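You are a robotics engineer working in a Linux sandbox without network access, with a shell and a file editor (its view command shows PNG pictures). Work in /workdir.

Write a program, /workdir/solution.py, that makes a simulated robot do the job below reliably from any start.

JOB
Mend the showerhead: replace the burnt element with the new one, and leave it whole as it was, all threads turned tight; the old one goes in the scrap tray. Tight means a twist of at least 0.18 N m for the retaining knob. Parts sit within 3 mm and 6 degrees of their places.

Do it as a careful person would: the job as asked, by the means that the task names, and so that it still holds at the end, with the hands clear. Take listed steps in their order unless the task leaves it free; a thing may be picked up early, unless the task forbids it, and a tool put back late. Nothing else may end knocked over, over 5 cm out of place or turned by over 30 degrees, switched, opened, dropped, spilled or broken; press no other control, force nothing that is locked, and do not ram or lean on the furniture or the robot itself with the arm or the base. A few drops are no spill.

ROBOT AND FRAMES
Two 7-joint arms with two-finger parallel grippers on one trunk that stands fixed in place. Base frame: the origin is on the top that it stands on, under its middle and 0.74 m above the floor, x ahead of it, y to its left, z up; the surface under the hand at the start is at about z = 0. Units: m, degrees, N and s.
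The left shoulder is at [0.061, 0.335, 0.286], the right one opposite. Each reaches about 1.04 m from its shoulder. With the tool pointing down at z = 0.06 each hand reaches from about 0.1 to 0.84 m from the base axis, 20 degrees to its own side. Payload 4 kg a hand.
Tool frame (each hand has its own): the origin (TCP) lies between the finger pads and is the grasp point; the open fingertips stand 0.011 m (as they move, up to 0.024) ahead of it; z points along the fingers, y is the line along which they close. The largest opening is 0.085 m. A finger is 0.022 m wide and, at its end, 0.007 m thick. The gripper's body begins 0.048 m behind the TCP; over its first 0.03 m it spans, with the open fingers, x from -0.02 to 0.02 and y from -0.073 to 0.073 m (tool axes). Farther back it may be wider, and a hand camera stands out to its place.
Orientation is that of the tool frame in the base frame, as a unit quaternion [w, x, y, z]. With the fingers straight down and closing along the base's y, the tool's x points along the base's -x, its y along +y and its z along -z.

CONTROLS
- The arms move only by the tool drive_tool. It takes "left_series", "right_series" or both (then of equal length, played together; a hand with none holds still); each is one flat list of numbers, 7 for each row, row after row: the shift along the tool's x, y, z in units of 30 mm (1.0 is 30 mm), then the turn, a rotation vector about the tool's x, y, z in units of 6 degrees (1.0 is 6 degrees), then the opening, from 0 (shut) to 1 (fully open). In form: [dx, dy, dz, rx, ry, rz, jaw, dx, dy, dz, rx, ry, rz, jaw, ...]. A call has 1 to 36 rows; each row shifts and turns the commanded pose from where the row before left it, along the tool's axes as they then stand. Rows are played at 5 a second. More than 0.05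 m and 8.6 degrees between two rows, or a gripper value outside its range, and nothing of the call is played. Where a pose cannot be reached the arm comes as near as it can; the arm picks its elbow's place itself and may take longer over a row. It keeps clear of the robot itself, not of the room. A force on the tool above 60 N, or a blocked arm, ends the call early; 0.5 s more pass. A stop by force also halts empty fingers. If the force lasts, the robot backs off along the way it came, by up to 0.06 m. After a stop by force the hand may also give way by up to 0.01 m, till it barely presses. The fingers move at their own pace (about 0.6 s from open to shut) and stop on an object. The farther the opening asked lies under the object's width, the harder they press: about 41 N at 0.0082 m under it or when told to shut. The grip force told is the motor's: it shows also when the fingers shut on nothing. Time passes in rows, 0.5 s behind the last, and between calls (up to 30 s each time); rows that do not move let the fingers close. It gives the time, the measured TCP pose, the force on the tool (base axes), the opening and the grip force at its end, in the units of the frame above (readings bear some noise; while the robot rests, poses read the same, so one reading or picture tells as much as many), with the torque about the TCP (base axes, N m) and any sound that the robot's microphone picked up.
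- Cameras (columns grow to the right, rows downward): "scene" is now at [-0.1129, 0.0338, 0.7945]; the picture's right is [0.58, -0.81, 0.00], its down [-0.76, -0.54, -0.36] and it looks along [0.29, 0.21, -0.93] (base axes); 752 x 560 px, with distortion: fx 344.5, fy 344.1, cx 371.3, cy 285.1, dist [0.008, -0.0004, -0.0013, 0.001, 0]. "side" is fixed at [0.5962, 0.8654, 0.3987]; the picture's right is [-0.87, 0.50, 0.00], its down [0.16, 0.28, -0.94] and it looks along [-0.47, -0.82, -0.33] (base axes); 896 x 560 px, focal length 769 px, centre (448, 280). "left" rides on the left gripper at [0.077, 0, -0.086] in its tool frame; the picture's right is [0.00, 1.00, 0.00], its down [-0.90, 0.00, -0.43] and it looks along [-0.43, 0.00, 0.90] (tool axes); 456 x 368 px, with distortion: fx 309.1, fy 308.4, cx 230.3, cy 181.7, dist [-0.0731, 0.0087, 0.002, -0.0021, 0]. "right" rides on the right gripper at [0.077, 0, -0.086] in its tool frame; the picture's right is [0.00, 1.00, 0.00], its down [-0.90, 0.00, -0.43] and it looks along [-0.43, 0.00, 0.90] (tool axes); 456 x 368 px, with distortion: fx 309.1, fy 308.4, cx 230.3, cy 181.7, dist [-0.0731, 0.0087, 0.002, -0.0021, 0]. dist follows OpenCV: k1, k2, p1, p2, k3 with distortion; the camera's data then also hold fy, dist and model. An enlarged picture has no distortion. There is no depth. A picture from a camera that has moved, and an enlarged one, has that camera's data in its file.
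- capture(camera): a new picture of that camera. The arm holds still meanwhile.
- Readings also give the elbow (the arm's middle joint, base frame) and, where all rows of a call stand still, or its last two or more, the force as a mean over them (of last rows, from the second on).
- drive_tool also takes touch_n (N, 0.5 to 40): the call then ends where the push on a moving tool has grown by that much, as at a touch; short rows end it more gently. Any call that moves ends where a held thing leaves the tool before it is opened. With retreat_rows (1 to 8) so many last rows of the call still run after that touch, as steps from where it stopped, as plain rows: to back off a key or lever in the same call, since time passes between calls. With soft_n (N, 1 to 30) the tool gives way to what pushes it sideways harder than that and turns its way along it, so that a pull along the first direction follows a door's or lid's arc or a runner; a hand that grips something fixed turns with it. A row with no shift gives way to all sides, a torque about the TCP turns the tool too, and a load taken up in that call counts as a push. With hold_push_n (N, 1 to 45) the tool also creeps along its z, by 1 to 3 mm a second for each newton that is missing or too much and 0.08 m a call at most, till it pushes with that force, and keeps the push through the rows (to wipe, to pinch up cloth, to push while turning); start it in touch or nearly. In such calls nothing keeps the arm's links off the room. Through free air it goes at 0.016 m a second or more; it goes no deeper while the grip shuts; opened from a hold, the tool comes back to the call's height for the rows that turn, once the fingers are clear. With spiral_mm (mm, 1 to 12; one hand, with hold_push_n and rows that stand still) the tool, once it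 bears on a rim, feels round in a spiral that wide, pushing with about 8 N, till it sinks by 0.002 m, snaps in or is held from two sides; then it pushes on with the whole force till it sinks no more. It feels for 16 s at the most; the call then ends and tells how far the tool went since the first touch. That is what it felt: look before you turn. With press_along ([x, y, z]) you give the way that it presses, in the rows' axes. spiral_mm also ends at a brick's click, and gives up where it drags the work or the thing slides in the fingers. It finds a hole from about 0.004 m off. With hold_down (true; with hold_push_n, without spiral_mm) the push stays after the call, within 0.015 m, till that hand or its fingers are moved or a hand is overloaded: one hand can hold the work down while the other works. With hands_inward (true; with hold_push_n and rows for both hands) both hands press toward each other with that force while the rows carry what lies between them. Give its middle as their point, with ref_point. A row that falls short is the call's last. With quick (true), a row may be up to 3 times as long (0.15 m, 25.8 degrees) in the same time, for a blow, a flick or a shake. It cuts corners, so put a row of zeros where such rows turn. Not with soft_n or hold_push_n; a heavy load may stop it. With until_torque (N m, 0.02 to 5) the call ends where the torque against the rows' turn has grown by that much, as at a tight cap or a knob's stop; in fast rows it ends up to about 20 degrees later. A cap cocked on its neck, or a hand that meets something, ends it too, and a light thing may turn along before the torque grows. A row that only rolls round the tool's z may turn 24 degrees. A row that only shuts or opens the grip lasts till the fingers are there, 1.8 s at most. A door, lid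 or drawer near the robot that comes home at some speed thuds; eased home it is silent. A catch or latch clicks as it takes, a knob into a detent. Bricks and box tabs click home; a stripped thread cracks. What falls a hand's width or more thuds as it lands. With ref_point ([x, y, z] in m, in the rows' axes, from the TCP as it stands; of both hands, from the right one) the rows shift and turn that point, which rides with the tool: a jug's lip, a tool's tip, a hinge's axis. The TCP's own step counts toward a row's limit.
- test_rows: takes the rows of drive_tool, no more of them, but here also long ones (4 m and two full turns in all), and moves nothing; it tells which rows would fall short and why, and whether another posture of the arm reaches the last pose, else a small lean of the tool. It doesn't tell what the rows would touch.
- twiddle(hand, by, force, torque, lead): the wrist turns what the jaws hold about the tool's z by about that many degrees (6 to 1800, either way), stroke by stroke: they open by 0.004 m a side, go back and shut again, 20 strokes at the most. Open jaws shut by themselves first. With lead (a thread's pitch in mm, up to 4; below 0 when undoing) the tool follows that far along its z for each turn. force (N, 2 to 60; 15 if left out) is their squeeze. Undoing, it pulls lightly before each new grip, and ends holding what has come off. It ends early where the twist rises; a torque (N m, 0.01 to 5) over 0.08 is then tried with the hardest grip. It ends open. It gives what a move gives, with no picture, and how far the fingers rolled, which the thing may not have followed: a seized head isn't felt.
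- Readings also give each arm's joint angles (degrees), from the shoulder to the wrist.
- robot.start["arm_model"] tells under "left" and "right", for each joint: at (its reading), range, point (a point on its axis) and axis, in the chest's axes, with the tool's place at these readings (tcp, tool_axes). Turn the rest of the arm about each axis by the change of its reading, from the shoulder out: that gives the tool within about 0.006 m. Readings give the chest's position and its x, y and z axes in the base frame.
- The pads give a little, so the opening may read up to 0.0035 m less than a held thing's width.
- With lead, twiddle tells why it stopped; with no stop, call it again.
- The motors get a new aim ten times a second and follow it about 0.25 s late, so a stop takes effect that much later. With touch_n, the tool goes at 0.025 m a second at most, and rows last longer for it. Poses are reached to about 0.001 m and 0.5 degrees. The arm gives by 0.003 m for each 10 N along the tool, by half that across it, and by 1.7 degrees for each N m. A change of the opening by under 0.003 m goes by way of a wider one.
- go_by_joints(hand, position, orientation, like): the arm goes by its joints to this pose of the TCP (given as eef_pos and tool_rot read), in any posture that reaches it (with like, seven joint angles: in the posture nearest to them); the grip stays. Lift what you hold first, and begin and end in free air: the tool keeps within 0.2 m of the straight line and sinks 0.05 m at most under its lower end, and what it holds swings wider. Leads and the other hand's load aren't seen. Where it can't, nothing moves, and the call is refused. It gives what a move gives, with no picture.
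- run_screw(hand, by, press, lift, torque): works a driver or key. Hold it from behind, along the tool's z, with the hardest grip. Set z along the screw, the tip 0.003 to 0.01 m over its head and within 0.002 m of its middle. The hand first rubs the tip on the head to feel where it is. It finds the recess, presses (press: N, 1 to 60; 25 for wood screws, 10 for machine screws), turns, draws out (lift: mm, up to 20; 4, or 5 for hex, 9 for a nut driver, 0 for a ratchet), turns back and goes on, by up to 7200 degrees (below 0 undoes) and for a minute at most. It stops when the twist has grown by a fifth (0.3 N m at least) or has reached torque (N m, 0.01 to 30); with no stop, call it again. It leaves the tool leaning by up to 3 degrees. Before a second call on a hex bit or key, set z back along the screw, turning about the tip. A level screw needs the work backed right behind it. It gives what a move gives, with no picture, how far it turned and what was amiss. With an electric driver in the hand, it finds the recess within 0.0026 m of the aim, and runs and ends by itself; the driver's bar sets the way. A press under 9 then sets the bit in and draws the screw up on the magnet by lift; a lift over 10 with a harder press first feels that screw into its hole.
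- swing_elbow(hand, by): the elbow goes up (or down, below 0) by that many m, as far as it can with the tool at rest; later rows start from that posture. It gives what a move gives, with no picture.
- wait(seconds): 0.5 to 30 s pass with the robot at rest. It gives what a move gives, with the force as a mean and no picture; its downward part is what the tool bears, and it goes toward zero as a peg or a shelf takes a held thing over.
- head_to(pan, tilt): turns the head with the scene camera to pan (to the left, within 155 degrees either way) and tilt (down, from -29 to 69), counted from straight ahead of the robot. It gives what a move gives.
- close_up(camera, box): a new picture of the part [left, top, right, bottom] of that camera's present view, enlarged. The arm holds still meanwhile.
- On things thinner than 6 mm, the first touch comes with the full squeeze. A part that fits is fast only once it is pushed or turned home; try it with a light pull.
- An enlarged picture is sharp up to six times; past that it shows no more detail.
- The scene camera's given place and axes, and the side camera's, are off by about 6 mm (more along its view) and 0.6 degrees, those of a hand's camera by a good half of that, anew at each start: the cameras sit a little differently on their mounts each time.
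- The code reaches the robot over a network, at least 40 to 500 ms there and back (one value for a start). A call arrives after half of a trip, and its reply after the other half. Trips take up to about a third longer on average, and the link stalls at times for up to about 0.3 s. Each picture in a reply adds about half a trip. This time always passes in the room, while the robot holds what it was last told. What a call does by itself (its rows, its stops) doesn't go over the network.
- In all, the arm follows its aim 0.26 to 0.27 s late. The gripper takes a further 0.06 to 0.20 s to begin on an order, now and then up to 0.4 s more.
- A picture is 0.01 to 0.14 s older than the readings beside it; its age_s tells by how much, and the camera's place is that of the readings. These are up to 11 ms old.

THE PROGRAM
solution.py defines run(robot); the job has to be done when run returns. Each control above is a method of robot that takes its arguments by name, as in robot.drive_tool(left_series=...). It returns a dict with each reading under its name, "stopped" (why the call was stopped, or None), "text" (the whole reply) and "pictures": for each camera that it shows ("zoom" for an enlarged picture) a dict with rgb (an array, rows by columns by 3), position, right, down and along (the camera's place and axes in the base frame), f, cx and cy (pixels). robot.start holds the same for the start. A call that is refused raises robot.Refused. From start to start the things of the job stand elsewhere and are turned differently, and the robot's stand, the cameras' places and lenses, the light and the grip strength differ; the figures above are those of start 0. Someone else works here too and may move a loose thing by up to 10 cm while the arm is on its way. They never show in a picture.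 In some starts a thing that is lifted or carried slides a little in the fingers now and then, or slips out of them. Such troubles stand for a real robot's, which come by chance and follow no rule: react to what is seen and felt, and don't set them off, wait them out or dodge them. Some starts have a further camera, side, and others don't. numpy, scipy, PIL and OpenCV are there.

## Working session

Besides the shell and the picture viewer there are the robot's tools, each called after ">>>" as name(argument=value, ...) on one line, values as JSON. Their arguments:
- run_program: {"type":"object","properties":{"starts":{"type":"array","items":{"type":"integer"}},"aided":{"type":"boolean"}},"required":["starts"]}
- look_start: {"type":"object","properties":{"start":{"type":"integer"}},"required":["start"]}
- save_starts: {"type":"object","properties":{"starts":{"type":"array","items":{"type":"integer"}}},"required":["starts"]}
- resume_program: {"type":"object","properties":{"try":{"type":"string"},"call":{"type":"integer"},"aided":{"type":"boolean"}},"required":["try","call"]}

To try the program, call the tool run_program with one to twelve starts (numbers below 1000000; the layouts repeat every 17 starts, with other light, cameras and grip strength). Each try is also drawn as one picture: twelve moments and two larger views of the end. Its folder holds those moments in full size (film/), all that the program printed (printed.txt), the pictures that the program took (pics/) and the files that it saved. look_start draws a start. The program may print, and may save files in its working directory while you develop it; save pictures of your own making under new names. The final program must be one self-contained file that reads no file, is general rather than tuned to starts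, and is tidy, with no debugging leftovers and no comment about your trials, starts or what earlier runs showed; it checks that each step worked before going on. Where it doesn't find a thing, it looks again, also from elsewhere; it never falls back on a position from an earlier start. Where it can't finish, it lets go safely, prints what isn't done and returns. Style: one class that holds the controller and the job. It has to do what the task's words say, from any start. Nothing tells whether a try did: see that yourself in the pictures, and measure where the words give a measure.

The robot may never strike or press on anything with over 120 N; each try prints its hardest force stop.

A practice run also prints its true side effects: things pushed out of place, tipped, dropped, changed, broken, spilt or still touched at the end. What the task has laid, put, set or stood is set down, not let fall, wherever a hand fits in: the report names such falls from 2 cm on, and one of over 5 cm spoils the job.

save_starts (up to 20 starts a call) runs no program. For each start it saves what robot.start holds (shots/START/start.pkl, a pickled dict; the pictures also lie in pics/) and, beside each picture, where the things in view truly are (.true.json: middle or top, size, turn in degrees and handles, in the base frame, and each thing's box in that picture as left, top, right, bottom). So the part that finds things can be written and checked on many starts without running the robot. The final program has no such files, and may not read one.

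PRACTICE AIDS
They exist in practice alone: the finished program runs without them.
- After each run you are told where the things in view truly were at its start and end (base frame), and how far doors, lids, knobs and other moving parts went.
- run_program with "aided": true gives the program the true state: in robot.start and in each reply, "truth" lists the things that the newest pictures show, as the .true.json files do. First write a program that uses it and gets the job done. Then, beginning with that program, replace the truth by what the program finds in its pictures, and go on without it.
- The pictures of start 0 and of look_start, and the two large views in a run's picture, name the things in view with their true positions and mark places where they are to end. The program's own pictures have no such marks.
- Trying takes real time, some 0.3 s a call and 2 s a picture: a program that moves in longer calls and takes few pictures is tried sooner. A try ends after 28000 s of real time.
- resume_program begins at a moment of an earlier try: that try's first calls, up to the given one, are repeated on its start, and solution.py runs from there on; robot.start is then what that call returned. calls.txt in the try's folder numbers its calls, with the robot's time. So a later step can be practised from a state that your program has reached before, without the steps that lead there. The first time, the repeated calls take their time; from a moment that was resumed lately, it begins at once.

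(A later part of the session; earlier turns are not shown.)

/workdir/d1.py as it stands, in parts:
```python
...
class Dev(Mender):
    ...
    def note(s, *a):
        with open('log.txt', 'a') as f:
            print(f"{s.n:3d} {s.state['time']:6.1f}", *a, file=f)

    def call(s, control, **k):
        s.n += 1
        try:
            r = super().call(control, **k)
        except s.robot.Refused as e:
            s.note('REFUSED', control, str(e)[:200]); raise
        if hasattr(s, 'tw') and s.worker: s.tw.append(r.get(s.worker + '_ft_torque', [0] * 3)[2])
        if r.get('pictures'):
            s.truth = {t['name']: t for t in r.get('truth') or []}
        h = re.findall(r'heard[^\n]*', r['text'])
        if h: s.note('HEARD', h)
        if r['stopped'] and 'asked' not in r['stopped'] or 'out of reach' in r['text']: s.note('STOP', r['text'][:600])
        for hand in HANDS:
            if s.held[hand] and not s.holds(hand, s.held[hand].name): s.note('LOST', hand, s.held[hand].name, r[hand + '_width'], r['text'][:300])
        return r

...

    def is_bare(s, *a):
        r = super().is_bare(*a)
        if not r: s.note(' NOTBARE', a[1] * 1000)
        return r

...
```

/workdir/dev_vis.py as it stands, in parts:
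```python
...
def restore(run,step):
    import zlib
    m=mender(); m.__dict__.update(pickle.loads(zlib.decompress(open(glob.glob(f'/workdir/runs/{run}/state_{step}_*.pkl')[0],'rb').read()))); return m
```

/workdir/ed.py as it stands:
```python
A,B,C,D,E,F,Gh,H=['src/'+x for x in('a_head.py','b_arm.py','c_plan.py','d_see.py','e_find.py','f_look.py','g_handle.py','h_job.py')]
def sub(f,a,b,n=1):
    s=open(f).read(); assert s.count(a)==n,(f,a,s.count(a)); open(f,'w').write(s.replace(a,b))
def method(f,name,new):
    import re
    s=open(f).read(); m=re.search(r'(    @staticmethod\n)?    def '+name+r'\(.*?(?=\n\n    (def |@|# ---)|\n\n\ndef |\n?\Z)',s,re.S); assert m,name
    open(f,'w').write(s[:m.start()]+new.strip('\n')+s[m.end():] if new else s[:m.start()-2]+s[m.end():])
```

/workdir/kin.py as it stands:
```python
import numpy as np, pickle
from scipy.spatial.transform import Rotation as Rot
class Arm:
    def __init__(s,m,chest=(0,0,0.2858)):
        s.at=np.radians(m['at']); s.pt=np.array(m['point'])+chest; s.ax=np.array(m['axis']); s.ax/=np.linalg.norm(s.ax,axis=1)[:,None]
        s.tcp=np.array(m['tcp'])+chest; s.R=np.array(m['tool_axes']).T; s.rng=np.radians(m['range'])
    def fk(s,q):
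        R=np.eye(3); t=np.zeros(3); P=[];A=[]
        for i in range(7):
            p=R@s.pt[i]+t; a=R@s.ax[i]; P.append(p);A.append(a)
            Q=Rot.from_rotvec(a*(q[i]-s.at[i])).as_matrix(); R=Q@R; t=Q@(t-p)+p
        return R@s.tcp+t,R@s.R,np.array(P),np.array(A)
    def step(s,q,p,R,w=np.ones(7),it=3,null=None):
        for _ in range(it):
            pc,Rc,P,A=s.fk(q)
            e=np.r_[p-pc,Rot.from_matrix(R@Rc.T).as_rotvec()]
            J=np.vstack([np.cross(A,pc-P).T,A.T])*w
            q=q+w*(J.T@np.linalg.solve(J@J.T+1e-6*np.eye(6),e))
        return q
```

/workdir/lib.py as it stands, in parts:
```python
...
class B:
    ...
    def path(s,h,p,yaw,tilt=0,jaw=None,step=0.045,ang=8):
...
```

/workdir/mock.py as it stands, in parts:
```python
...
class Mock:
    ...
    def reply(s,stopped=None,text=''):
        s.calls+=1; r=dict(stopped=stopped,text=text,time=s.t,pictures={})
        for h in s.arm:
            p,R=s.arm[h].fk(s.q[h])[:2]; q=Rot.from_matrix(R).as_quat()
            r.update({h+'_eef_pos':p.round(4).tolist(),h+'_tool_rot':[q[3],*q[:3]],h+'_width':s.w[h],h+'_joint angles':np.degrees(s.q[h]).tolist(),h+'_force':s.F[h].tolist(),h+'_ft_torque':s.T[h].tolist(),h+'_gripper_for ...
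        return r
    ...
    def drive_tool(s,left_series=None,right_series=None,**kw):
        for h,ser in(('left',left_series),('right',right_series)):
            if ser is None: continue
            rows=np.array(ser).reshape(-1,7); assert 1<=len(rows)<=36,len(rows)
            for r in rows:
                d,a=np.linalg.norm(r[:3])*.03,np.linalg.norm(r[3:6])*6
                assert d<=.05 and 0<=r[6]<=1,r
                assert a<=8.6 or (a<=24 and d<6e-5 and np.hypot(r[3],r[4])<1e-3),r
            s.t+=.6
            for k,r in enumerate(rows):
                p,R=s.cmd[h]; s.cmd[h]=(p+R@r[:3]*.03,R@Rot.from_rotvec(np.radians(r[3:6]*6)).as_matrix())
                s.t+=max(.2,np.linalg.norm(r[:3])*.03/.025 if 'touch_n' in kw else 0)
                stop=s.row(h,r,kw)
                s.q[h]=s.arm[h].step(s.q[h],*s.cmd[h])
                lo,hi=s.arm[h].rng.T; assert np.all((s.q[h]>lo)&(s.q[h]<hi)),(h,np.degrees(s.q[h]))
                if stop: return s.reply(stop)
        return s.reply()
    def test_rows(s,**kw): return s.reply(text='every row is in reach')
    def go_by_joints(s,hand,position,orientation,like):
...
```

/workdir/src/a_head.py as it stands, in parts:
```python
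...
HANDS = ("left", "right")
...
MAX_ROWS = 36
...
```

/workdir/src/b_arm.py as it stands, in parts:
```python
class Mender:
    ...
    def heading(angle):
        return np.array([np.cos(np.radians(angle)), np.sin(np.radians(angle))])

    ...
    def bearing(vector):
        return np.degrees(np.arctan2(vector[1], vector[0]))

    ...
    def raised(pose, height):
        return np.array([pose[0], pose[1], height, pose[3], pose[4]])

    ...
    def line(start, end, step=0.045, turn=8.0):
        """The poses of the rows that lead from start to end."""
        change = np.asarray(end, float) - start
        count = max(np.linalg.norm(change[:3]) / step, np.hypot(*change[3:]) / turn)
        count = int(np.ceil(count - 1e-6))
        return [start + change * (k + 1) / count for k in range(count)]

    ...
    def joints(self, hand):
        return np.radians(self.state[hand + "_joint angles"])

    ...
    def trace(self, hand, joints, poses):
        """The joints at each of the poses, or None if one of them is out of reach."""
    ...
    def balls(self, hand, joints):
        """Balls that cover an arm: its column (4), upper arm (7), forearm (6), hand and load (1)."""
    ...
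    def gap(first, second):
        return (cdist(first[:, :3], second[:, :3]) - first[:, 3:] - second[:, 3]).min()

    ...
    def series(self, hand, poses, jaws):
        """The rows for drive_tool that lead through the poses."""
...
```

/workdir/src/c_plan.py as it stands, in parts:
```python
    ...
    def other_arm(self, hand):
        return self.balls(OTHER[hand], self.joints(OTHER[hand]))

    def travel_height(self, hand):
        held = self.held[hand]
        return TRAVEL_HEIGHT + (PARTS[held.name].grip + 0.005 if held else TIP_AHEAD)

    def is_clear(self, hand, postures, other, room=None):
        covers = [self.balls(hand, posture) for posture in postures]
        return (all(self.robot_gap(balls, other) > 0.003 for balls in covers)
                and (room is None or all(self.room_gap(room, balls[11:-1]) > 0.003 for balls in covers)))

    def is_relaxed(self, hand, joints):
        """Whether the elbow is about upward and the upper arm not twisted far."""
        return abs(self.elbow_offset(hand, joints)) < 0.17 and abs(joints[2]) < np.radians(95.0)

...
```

```bash
cd /workdir; grep -v "^R" runs/027_start98/log.txt | cut -c1-600 | head -30;  grep "^R" runs/027_start98/log.txt | sort -k2,2 | cut -c1-150
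```

```text
right hand would fall short: row 25, 26, 27, 28, 29 (row 25: the arm would meet the robot's body; short by 0.008 m and 0.0 degrees; no clear posture reaches the last pose from here) 2.2964844703674316 -25.1
right hand would fall short: row 16, 17, 18, 19, 20, 21, 22, 23, 24, 25, 26, 27, 28, 29 (row 16: the arm would meet the other arm; short by 0.005 m and 0.0 degrees; no clear posture reaches the last pose from here) 1.3933355808258057 -25.1
right hand would fall short: row 25, 26, 27, 28, 29 (row 25: the arm would meet the other arm; short by 0.008 m and 0.0 degrees; no clear posture reaches the last pose from here) 1.3795521259307861 -25.1
every row is in reach 0.6002869606018066 -25.1
R post [  0.038  -0.043   0.25  329.245   0.   ] gap -27 ball 10 7 all -27 the arm would meet the robot's body
R post [  0.043   0.025   0.12  321.59    0.   ] gap -24 ball 1 1 all -24 the arm would meet the robot's body
R post [  0.043   0.026   0.25  363.181   0.   ] gap -25 ball 10 7 all -25 the arm would meet the robot's body
R post [  0.045   0.022   0.12  327.741  15.   ] gap -25 ball 1 1 all -25 the arm would meet the robot's body
R post [  0.058   0.002   0.06  180.37    0.   ] gap -21 ball 2 1 all -21 the arm would meet the robot's body
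R post [  0.059  -0.044   0.17  333.522   0.   ] gap -24 ball 10 6 all -24 the arm would meet the robot's body
R post [  0.081  -0.014   0.06  245.512   0.   ] gap -44 ball 3 1 all -44 the arm would meet the robot's body
R post [  0.113   0.006   0.17  379.905 -30.   ] gap -18 ball 11 6 all -18 the arm would meet the robot's body
R post [  0.119   0.131   0.06  207.374  30.   ] gap -13 ball -1 7 all -13 the arm would meet the robot's body
R shoulder [  0.052   0.209   0.25  228.599 -15.   ] gap -22 ball 12 5 all -22 the arm would meet the other arm
R shoulder [  0.053   0.209   0.21  179.636 -30.   ] gap -1 ball 5 4 all -1 the arm would meet the other arm
R shoulder [  0.053   0.249   0.12  123.613 -15.   ] gap -3 ball 8 3 all -3 the arm would meet the other arm
R shoulder [  0.064   0.209   0.17  282.89   15.   ] gap -25 ball 10 4 all -25 the arm would meet the other arm
R shoulder [  0.064   0.248   0.17  142.042 -30.   ] gap -2 ball 1 2 all -2 the arm would meet the robot's body
R shoulder [  0.066   0.233   0.12  142.468   0.   ] gap -11 ball 13 4 all -11 the arm would meet the other arm
R shoulder [  0.073   0.177   0.21  283.673   0.   ] gap -18 ball 10 4 all -18 the arm would meet the other arm
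R shoulder [  0.074   0.233   0.21  229.351   0.   ] gap -29 ball 12 5 all -29 the arm would meet the other arm
R shoulder [  0.077   0.218   0.12  144.573  15.   ] gap -22 ball 13 4 all -22 the arm would meet the other arm
R shoulder [  0.077   0.234   0.12  149.261   0.   ] gap -11 ball 13 4 all -11 the arm would meet the other arm
R shoulder [  0.079   0.21    0.17  187.983   0.   ] gap 6 ball 5 3 all 6 the arm would meet the other arm
R shoulder [  0.088   0.27    0.25  110.123 -30.   ] gap -2 ball 0 4 all -2 the arm would meet the other arm
R shoulder [  0.09    0.237   0.21  325.424  15.   ] gap -18 ball 10 4 all -18 the arm would meet the other arm
R shoulder [  0.091   0.196   0.12  316.597   0.   ] gap -8 ball 11 4 all -8 the arm would meet the other arm
R shoulder [  0.093   0.222   0.21  369.658  30.   ] gap -1 ball 4 4 all -1 the arm would meet the other arm
R shoulder [  0.103   0.216   0.21  273.582  15.   ] gap -11 ball 10 4 all -11 the arm would meet the other arm
R shoulder [  0.103   0.225   0.25  214.417  15.   ] gap -6 ball 5 4 all -6 the arm would meet the other arm
R shoulder [  0.103   0.234   0.12  219.617  15.   ] gap -9 ball 12 4 all -9 the arm would meet the other arm
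R shoulder [  0.105   0.11    0.06  260.199 -30.   ] gap -11 ball -1 5 all -11 the arm would meet the other arm
R shoulder [  0.109   0.264   0.21  342.148  30.   ] gap -15 ball 10 5 all -15 the arm would meet the other arm
R shoulder [  0.118   0.215   0.21  183.372   0.   ] gap 7 ball 5 4 all 7 the arm would meet the other arm
R shoulder [  0.119   0.224   0.21  363.872   0.   ] gap 0 ball 4 4 all 0 the arm would meet the other arm
R shoulder [  0.124   0.294   0.25  322.326  15.   ] gap -68 ball 10 5 all -68 the arm would meet the other arm
R shoulder [  0.145   0.301   0.21  158.949 -15.   ] gap -5 ball 8 4 all -5 the arm would meet the other arm
R shoulder [  0.149   0.247   0.12  373.664 -15.   ] gap -5 ball 13 4 all -5 the arm would meet the robot's body
R shoulder [  0.156   0.27    0.17  206.935   0.   ] gap 6 ball 5 3 all 6 the arm would meet the other arm
R shoulder [  0.157   0.257   0.06  207.433  15.   ] gap 1 ball 14 4 all 1 the arm would meet the robot's body
R shoulder [  0.161   0.299   0.21  204.683   0.   ] gap -6 ball 8 4 all -6 the arm would meet the other arm
R shoulder [  0.163   0.266   0.25  184.416  15.   ] gap -6 ball 13 6 all -6 the arm would meet the other arm
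R shoulder [  0.164   0.24    0.17  372.482 -30.   ] gap 5 ball 7 4 all 5 the arm would meet the other arm
R shoulder [  0.164   0.312   0.17  221.457   0.   ] gap -10 ball -1 7 all -10 the arm would meet the other arm
R shoulder [  0.165   0.288   0.21  156.899   0.   ] gap -10 ball 8 4 all -10 the arm would meet the other arm
R shoulder [  0.177   0.275   0.25  179.974  15.   ] gap -17 ball -1 8 all -17 the arm would meet the other arm
R shoulder [  0.18    0.311   0.21  265.911  15.   ] gap -3 ball 5 4 all -3 the arm would meet the other arm
R shoulder [  0.185   0.295   0.12  299.482   0.   ] gap -12 ball 12 4 all -12 the arm would meet the other arm
R shoulder [  0.204   0.241   0.17  115.375  15.   ] gap -4 ball -1 7 all -4 the arm would meet the other arm
R shoulder [  0.22    0.173   0.17  126.568  30.   ] gap -35 ball -1 6 all -35 the arm would meet the other arm
R shoulder [  0.221   0.21    0.25  153.137  30.   ] gap -26 ball -1 7 all -26 the arm would meet the other arm
R shoulder [  0.251   0.212   0.06  345.652 -30.   ] gap -19 ball -1 4 all -19 the arm would meet the other arm
```

```bash
cd /workdir; cat > e4.py <<'E'
from ed import *
method(C,'route','''
    def in_reach(self, hand, poses):
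        """Ask the robot whether the arm gets through these poses."""
        some = poses[::-(len(poses) // MAX_ROWS + 1)][::-1]
        rows = self.series(hand, some, [self.jaw[hand]] * len(some))
        return "fall short" not in self.robot.test_rows(**{hand + "_series": rows})["text"]

    def route(self, hand, goal, onward):
        """The poses of a way up, over the table and down to the goal from which the hand can go onward; else None."""
        start, base, top = self.aim[hand], self.arms[hand].base, self.travel_height(hand)
        room, other = self.room(), self.other_arm(hand)
        above_start, above_goal = self.raised(start, max(start[2], top)), self.raised(goal, max(goal[2], top))
        if np.linalg.norm(goal[:2] - start[:2]) < 0.02 and np.abs(goal[3:] - start[3:]).max() < 1.0:
            above_start, above_goal = (self.raised(pose, max(start[2], goal[2])) for pose in (start, goal))
            room = None
        middle = (above_start + above_goal) / 2.0
        wide = np.r_[base + 0.38 * self.heading(self.bearing(middle[:2] - base)), middle[2:]]
        for detour in ([], [wide], [middle + [0.08, 0.0, 0.04, 0.0, 0.0]]):
            corners = [above_start, *detour, above_goal]
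            rise, sink = self.line(start, above_start), self.line(above_goal, goal)
            level = sum((self.line(a, b) for a, b in zip(corners, corners[1:])), [])
            if level:
                rise, level = rise + rise[-1:], level + (level[-1:] if sink else [])
            poses = rise + level + sink
            whole_way = poses + self.line(goal, onward)
            postures = self.trace(hand, self.joints(hand), whole_way)
            if postures == [] or (
                    postures and self.is_relaxed(hand, postures[-1]) and self.is_clear(hand, postures, other)
                    and self.is_clear(hand, postures[len(rise):len(rise) + len(level)], other, room)
                    and self.in_reach(hand, whole_way)):
                return poses
        return None
''')
sub('d1.py',"    def is_bare(s, *a):","""    def in_reach(s, hand, poses):
        s.n += 1; r = super().in_reach(hand, poses)
        if not r: s.note(' NOREACH', hand, s.aim[hand] * [1000, 1000, 1000, 1, 1], poses[-1] * [1000, 1000, 1000, 1, 1])
        return r

    def is_bare(s, *a):""")
sub('d1.py',"s.note('STOP', r['text'][:600])","s.note('STOP', r['text'].split(chr(10))[-1][:300], [r[h + '_eef_pos'] for h in HANDS])")
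sub('d1.py',"r[hand + '_width'], r['text'][:300])","r[hand + '_width'])")
sub('mock.py',"    def test_rows(s,**kw): return s.reply(text='every row is in reach')","""    def too_near(s,h,q):
        m=s.m; o='left' if h=='right' else 'right'; b=m.balls(h,q)[17:-1].copy(); b[4:6,3]+=.014; b[7,3]+=.010
        return m.gap(b,m.balls(o,s.q[o])[:5])<0
    def test_rows(s,**kw):
        (k,ser),=kw.items(); h=k[:-7]; rows=np.array(ser).reshape(-1,7); assert 1<=len(rows)<=36; (p,R),q=s.cmd[h],s.q[h]
        for r in rows:
            p,R=p+R@r[:3]*.03,R@Rot.from_rotvec(np.radians(r[3:6]*6)).as_matrix(); q=s.arm[h].step(q,p,R)
            if s.too_near(h,q): print('(oracle no)',end=' '); return s.reply(text='would fall short')
        return s.reply(text='every row is in reach')""")
sub('mock.py',"""                s.q[h]=s.arm[h].step(s.q[h],*s.cmd[h])
""","""                q=s.arm[h].step(s.q[h],*s.cmd[h])
                if s.too_near(h,q): s.cmd[h]=(p,R); return s.reply(text='out of reach')
                s.q[h]=q
""")
E
python e4.py; grep -n "calls.txt" -r dev_vis.py; grep -c . runs/027_start98/calls.txt; grep -m3 -n test_rows runs/027_start98/calls.txt
cat > mkmaps.py <<'E'
# save the surveyed maps of dev runs for the mock
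from dev_vis import *
import sys
for run in sys.argv[1:]:
    n=int(run.split('start')[1])
    try: m=restore(os.path.basename(run),1)
    except IndexError: continue
    pickle.dump({k:getattr(m,k) for k in('rod','pipe','loose','tray','ground','open_at','in_tray','covered')},open(f'v/map{n}.pkl','wb'))
E
python mkmaps.py runs/024_* runs/026_*;  (python sim.py 98 81 82 83 84 85 86 87 88 89 > v/s1.txt 2>&1 &  python sim.py 90 91 92 93 94 95 96 97 99 100 > v/s2.txt 2>&1; wait); cat v/s1.txt v/s2.txt | cut -c1-170
```

```text
28:    calls=[int(l.split()[0]) for l in open(f'/workdir/runs/{run}/calls.txt') if 'close_up' in l or 'capture' in l]
77
8:8 25.4 s test_rows
9:9 25.7 s test_rows
10:10 26.0 s test_rows
98 (oracle no) The showerhead is mended.
    right 566 s 323 calls 28 cpu (0.0219, 'right', 301) 34jjj calr4 160jjj 18 19 21 45jjj 43 23 21 22 152jjj
81 The showerhead is mended.
    right 569 s 322 calls 25 cpu (0.0159, 'right', 331) 34jjj calr4 161jjj 18 18 20 45jjj 47 23 21 22 151jjj
82 The showerhead is mended.
    right 556 s 310 calls 21 cpu (0.0266, 'right', 81) 35jjj calr4 163jjj 18 18 21 50jjj 25 24 20 22 153jjj
83 The showerhead is mended.
    right 575 s 319 calls 27 cpu (0.017, 'right', 383) 34jjj calr4 161jjj 18 21 23 46jjj 43 23 25 22 150jjj
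84 The showerhead is mended.
    right 588 s 326 calls 42 cpu (0.0072, 'right', 275) 34jjj calr4 175jjj 19 19 21 51jjj 44 23 20 22 153jjj
85 The showerhead is mended.
    right 667 s 398 calls 25 cpu (0.0037, 'right', 216) 34jjj calr4 201jjj 18 19 21 50jjj call4 67jj 23 22 22 181jjj
86 The showerhead is mended.
    right 556 s 309 calls 15 cpu (0.0251, 'right', 314) 34jjj calr4 164jjj 18 18 21 48jjj 26 23 21 21 155jjj
87 The showerhead is mended.
    right 556 s 310 calls 14 cpu (0.0313, 'right', 280) 35jjj calr4 163jjj 18 19 21 47jjj 26 22 22 22 155jjj
88 The showerhead is mended.
    right 549 s 307 calls 16 cpu (0.031, 'right', 276) 35jjj calr4 161jjj 19 19 21 44jjj 24 24 22 22 150jjj
89 The showerhead is mended.
    right 562 s 310 calls 14 cpu (0.016, 'right', 531) 35jjj calr4 165jjj 18 18 20 53jjj 25 23 20 21 157jjj
90 The showerhead is mended.
    right 620 s 361 calls 26 cpu (0.0049, 'right', 187) 34jjj calr4 172jjj 18 19 21 49jjj call4 69jj 23 22 22 162jjj
91 The showerhead is mended.
    left 580 s 324 calls 33 cpu (0.01, 'left', 318) 33jjj call4 170jjjj 18 18 20 49jjj 44 22 20 22 155jjj
92 The showerhead is mended.
    right 561 s 310 calls 23 cpu (0.0369, 'right', 279) 34jjj calr4 163jjj 18 19 22 51jjjj 25 24 21 22 155jjj
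93 The showerhead is mended.
    right 569 s 312 calls 23 cpu (0.0269, 'right', 75) 35jjj calr4 163jjj 18 19 21 54jjjj 32j 22 22 22 153jjj
94 The showerhead is mended.
    right 559 s 307 calls 22 cpu (0.0072, 'right', 389) 35jjj calr4 163jjj 19 20 22 47jjj 24 24 22 23 152jjj
95 The showerhead is mended.
    right 555 s 309 calls 18 cpu (0.0199, 'right', 382) 34jjj calr4 164jjj 18 18 21 48jjj 25 24 21 21 154jjj
96 The showerhead is mended.
    left 564 s 312 calls 22 cpu (0.027, 'left', 543) 34jjj call4 171jjjj 18 19 21 48jjj 25 23 21 22 156jjj
97 The showerhead is mended.
    left 559 s 309 calls 15 cpu (0.0312, 'left', 284) 35jjj call4 167jjjj 18 19 22 47jjj 24 24 21 22 151jjj
99 The showerhead is mended.
    right 556 s 310 calls 14 cpu (0.0267, 'right', 81) 35jjj calr4 163jjj 18 18 21 49jjj 25 24 20 22 153jjj
100 The showerhead is mended.
    right 577 s 319 calls 18 cpu (0.0327, 'right', 315) 34jjj calr4 161jjj 19 21 23 45jjj 43 23 26 22 151jjj
```

```bash
cd /workdir && ls && wc -l src/*.py && cat mkdev.sh d1.py
```

```text
cam.py
d1.py
d2.py
d3.py
d4.py
dev_truth.py
dev_vis.py
e1.py
e10.py
e11.py
e12.py
e13.py
e14.py
e15.py
e2.py
e3.py
e4.py
e5.py
e6.py
e7.py
e8.py
e9.py
ed.py
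final_v1.py
kin.py
layouts.py
lib.py
log.txt
mk.sh
mkdev.sh
mkmaps.py
mock.py
mount3.npy
p1.py
p2.py
p3.py
p4.py
p5.py
pics
runs
s1.txt
s2.txt
sheet.py
shots
sim.py
sim2.py
solution.py
src
start0
t1.py
t10.py
t11.py
t12.py
t13.py
t14.py
t15.py
t16.py
t17.py
t18.py
t19.py
t2.py
t20.py
t21.py
t22.py
t23.py
t24.py
t25.py
t26.py
t27.py
t28.py
t29.py
t3.py
t30.py
t31.py
t4.py
t5.py
t6.py
t7.py
t8.py
t9.py
v
   151 src/a_head.py
   323 src/b_arm.py
   197 src/c_plan.py
   244 src/d_see.py
   228 src/e_find.py
   208 src/f_look.py
   332 src/g_handle.py
   219 src/h_job.py
  1902 total
#!/bin/sh
# dev build: real source + harness
cat src/*.py $1 > solution.py


# ---------------------------------------------------------------- dev harness
import pickle, re, time, traceback, zlib, base64
np.set_printoptions(precision=1, suppress=True, linewidth=200, legacy='1.25')
TN = {"knob": "retaining knob", "rose": "spray rose", "strainer": "strainer disc", "chamber": "heating chamber",
      "body": "shower body"}
RESUME = None
STOP = None


class Dev(Mender):
    n = 0
    step = 0
    quiet = False
    truth = {}

    def note(s, *a):
        with open('log.txt', 'a') as f:
            print(f"{s.n:3d} {s.state['time']:6.1f}", *a, file=f)

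    def call(s, control, **k):
        s.n += 1
        try:
            r = super().call(control, **k)
        except s.robot.Refused as e:
            s.note('REFUSED', control, str(e)[:200]); raise
        if hasattr(s, 'tw') and s.worker: s.tw.append(r.get(s.worker + '_ft_torque', [0] * 3)[2])
        if r.get('pictures'):
            s.truth = {t['name']: t for t in r.get('truth') or []}
        h = re.findall(r'heard[^\n]*', r['text'])
        if h: s.note('HEARD', h)
        if r['stopped'] and 'asked' not in r['stopped'] or 'out of reach' in r['text']: s.note('STOP', r['text'].split(chr(10))[-1][:300], [r[h + '_eef_pos'] for h in HANDS])
        for hand in HANDS:
            if s.held[hand] and not s.holds(hand, s.held[hand].name): s.note('LOST', hand, s.held[hand].name, r[hand + '_width'])
        return r

    def true(s, name):
        t = s.truth.get(TN.get(name, name))
        if t is None: return None
        xy = np.array(t['centre'][:2]) + (.036 * s.heading(t['yaw']) if name == 'body' else 0)
        return np.r_[xy, t.get('foot_top_z', [np.nan])[0]]

    def fit_standing(s, *a, **k):
        s.last = super().fit_standing(*a, **k); return s.last

    def find(s, *a):
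        s.quiet = True; r = super().find(*a); s.quiet = False
        if r: s.note(' find', a[1], r.foot * 1000, round(r.score, 2), r.points)
        return r

    def fit(s, *a):
        s.last = super().fit(*a); return s.last

    def foot_on_rod(s, view, name):
        r = super().foot_on_rod(view, name); t = s.true(name)
        s.note(' onrod' if r is not None else ' NOTONROD', name, round(s.last.score, 2), s.last.points, '' if r is None else (r - s.seat(name)) * 1000, '' if t is None or r is None else f'err {(r - t) * 1000}')
        return r

    def confirm(s, view, name, foot, reach, rises=None):
        r = super().confirm(view, name, foot, reach, rises)
        if not s.quiet:
            t = s.true(name); f = s.last
            s.note(' see' if r else ' NOSEE', name, f.foot * 1000, 'moved', (f.foot - foot) * 1000, round(f.score, 2), f.points,
                   '' if t is None else f'err {(f.foot - t) * 1000}')
        return r

    def fit_mount(s, hand, *a):
        s.quiet = True; r = super().fit_mount(hand, *a); s.quiet = False
        s.note(' mount', hand, len(a[0]), r if r is None else r * 1000); return r

    def fit_held(s, hand):
        r = super().fit_held(hand); h = s.held[hand]; t = s.true(h.name)
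        s.note(' held' if r else ' NOHELD', h.name, h.foot * 1000, round(s.upright_tilt(hand), 1),
               '' if t is None else f'err {(s.held_pose(hand)[0] - t) * 1000}')
        return r

    def grasp(s, hand, name, foot):
        super().grasp(hand, name, foot); s.note(' grasp', hand, name, s.aim[hand][3:], s.held[hand].foot * 1000, s.state[hand + '_width'], s.state[hand + '_force'])

    def lower(s, hand, pose, f):
        r = super().lower(hand, pose, f); s.note(' lower', pose[:3] * 1000, pose[3:], round(r * 1000, 1), s.state[hand + '_force']); return r

    def let_go(s, hand):
        n = s.held[hand].name; r = super().let_go(hand); s.note(' letgo', n, r * 1000); return r

    def tighten_knob(s, foot):
        s.tw = []; r = super().tighten_knob(foot); s.note(' twist', round(s.aim[s.worker][3], 1), s.tw[-3:], r); return r

    def knob_is_on_thread(s):
        r = super().knob_is_on_thread(); s.note(' onthread', r, round(s.aim[s.worker][2] * 1000, 1)); return r

    def turn_knob(s, foot, yaw, step=ROLL_STEP, **o):
        y = s.aim[s.worker][3]; r = super().turn_knob(foot, yaw, step, **o); w = s.worker
        if abs(yaw - y) > 4: s.note(' turn', round(y), round(s.aim[w][3]), round(r[0][2] * 1000, 1), r[1], s.state[w + '_force'], s.state[w + '_ft_torque'], s.state[w + '_width'])
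        return r

    def plan_hold(s, *a):
        r = super().plan_hold(*a); s.note(' plan', a[0], r and (round(r.score, 2), r.elbow_out, r.lean, round(r.wait_yaw), np.round(r.stroke))); return r

    def in_reach(s, hand, poses):
        s.n += 1; r = super().in_reach(hand, poses)
        if not r: s.note(' NOREACH', hand, s.aim[hand] * [1000, 1000, 1000, 1, 1], poses[-1] * [1000, 1000, 1000, 1, 1])
        return r

    def is_bare(s, *a):
        r = super().is_bare(*a)
        if not r: s.note(' NOTBARE', a[1] * 1000)
        return r

    def attempt(s, action):
        try:
            action(); return True
        except (RuntimeError, s.robot.Refused) as e:
            print(f"{s.n} Trouble: {e}."); s.note('TROUBLE', e); return False

    def mend(s):
        steps = s.steps()
        while s.step < len(steps) and s.step != STOP:
            d = {k: v for k, v in s.__dict__.items() if k not in ('robot', 'last')}
            d['state'] = {k: v for k, v in s.state.items() if k not in ('pictures', 'truth')}
            open(f'state_{s.step}_{s.n}.pkl', 'wb').write(zlib.compress(pickle.dumps(d)))
            s.note('STEP', s.step, steps[s.step][0], s.worker)
            if not s.do_step(steps[s.step][1]): break
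            s.step += 1
        if s.step != STOP: s.attempt(s.withdraw)
        s.note('END', s.step); print('END', s.step, 'of', len(steps))


def run(robot):
    if RESUME:
        s = Dev.__new__(Dev); s.__dict__.update(pickle.loads(zlib.decompress(base64.b64decode(RESUME)))); s.robot = robot; s.state.update(robot.start)
    else:
        s = Dev(robot)
    try:
        s.mend()
    except Exception:
        s.note('CRASH', traceback.format_exc()); print('CRASH', traceback.format_exc()[-300:])
```

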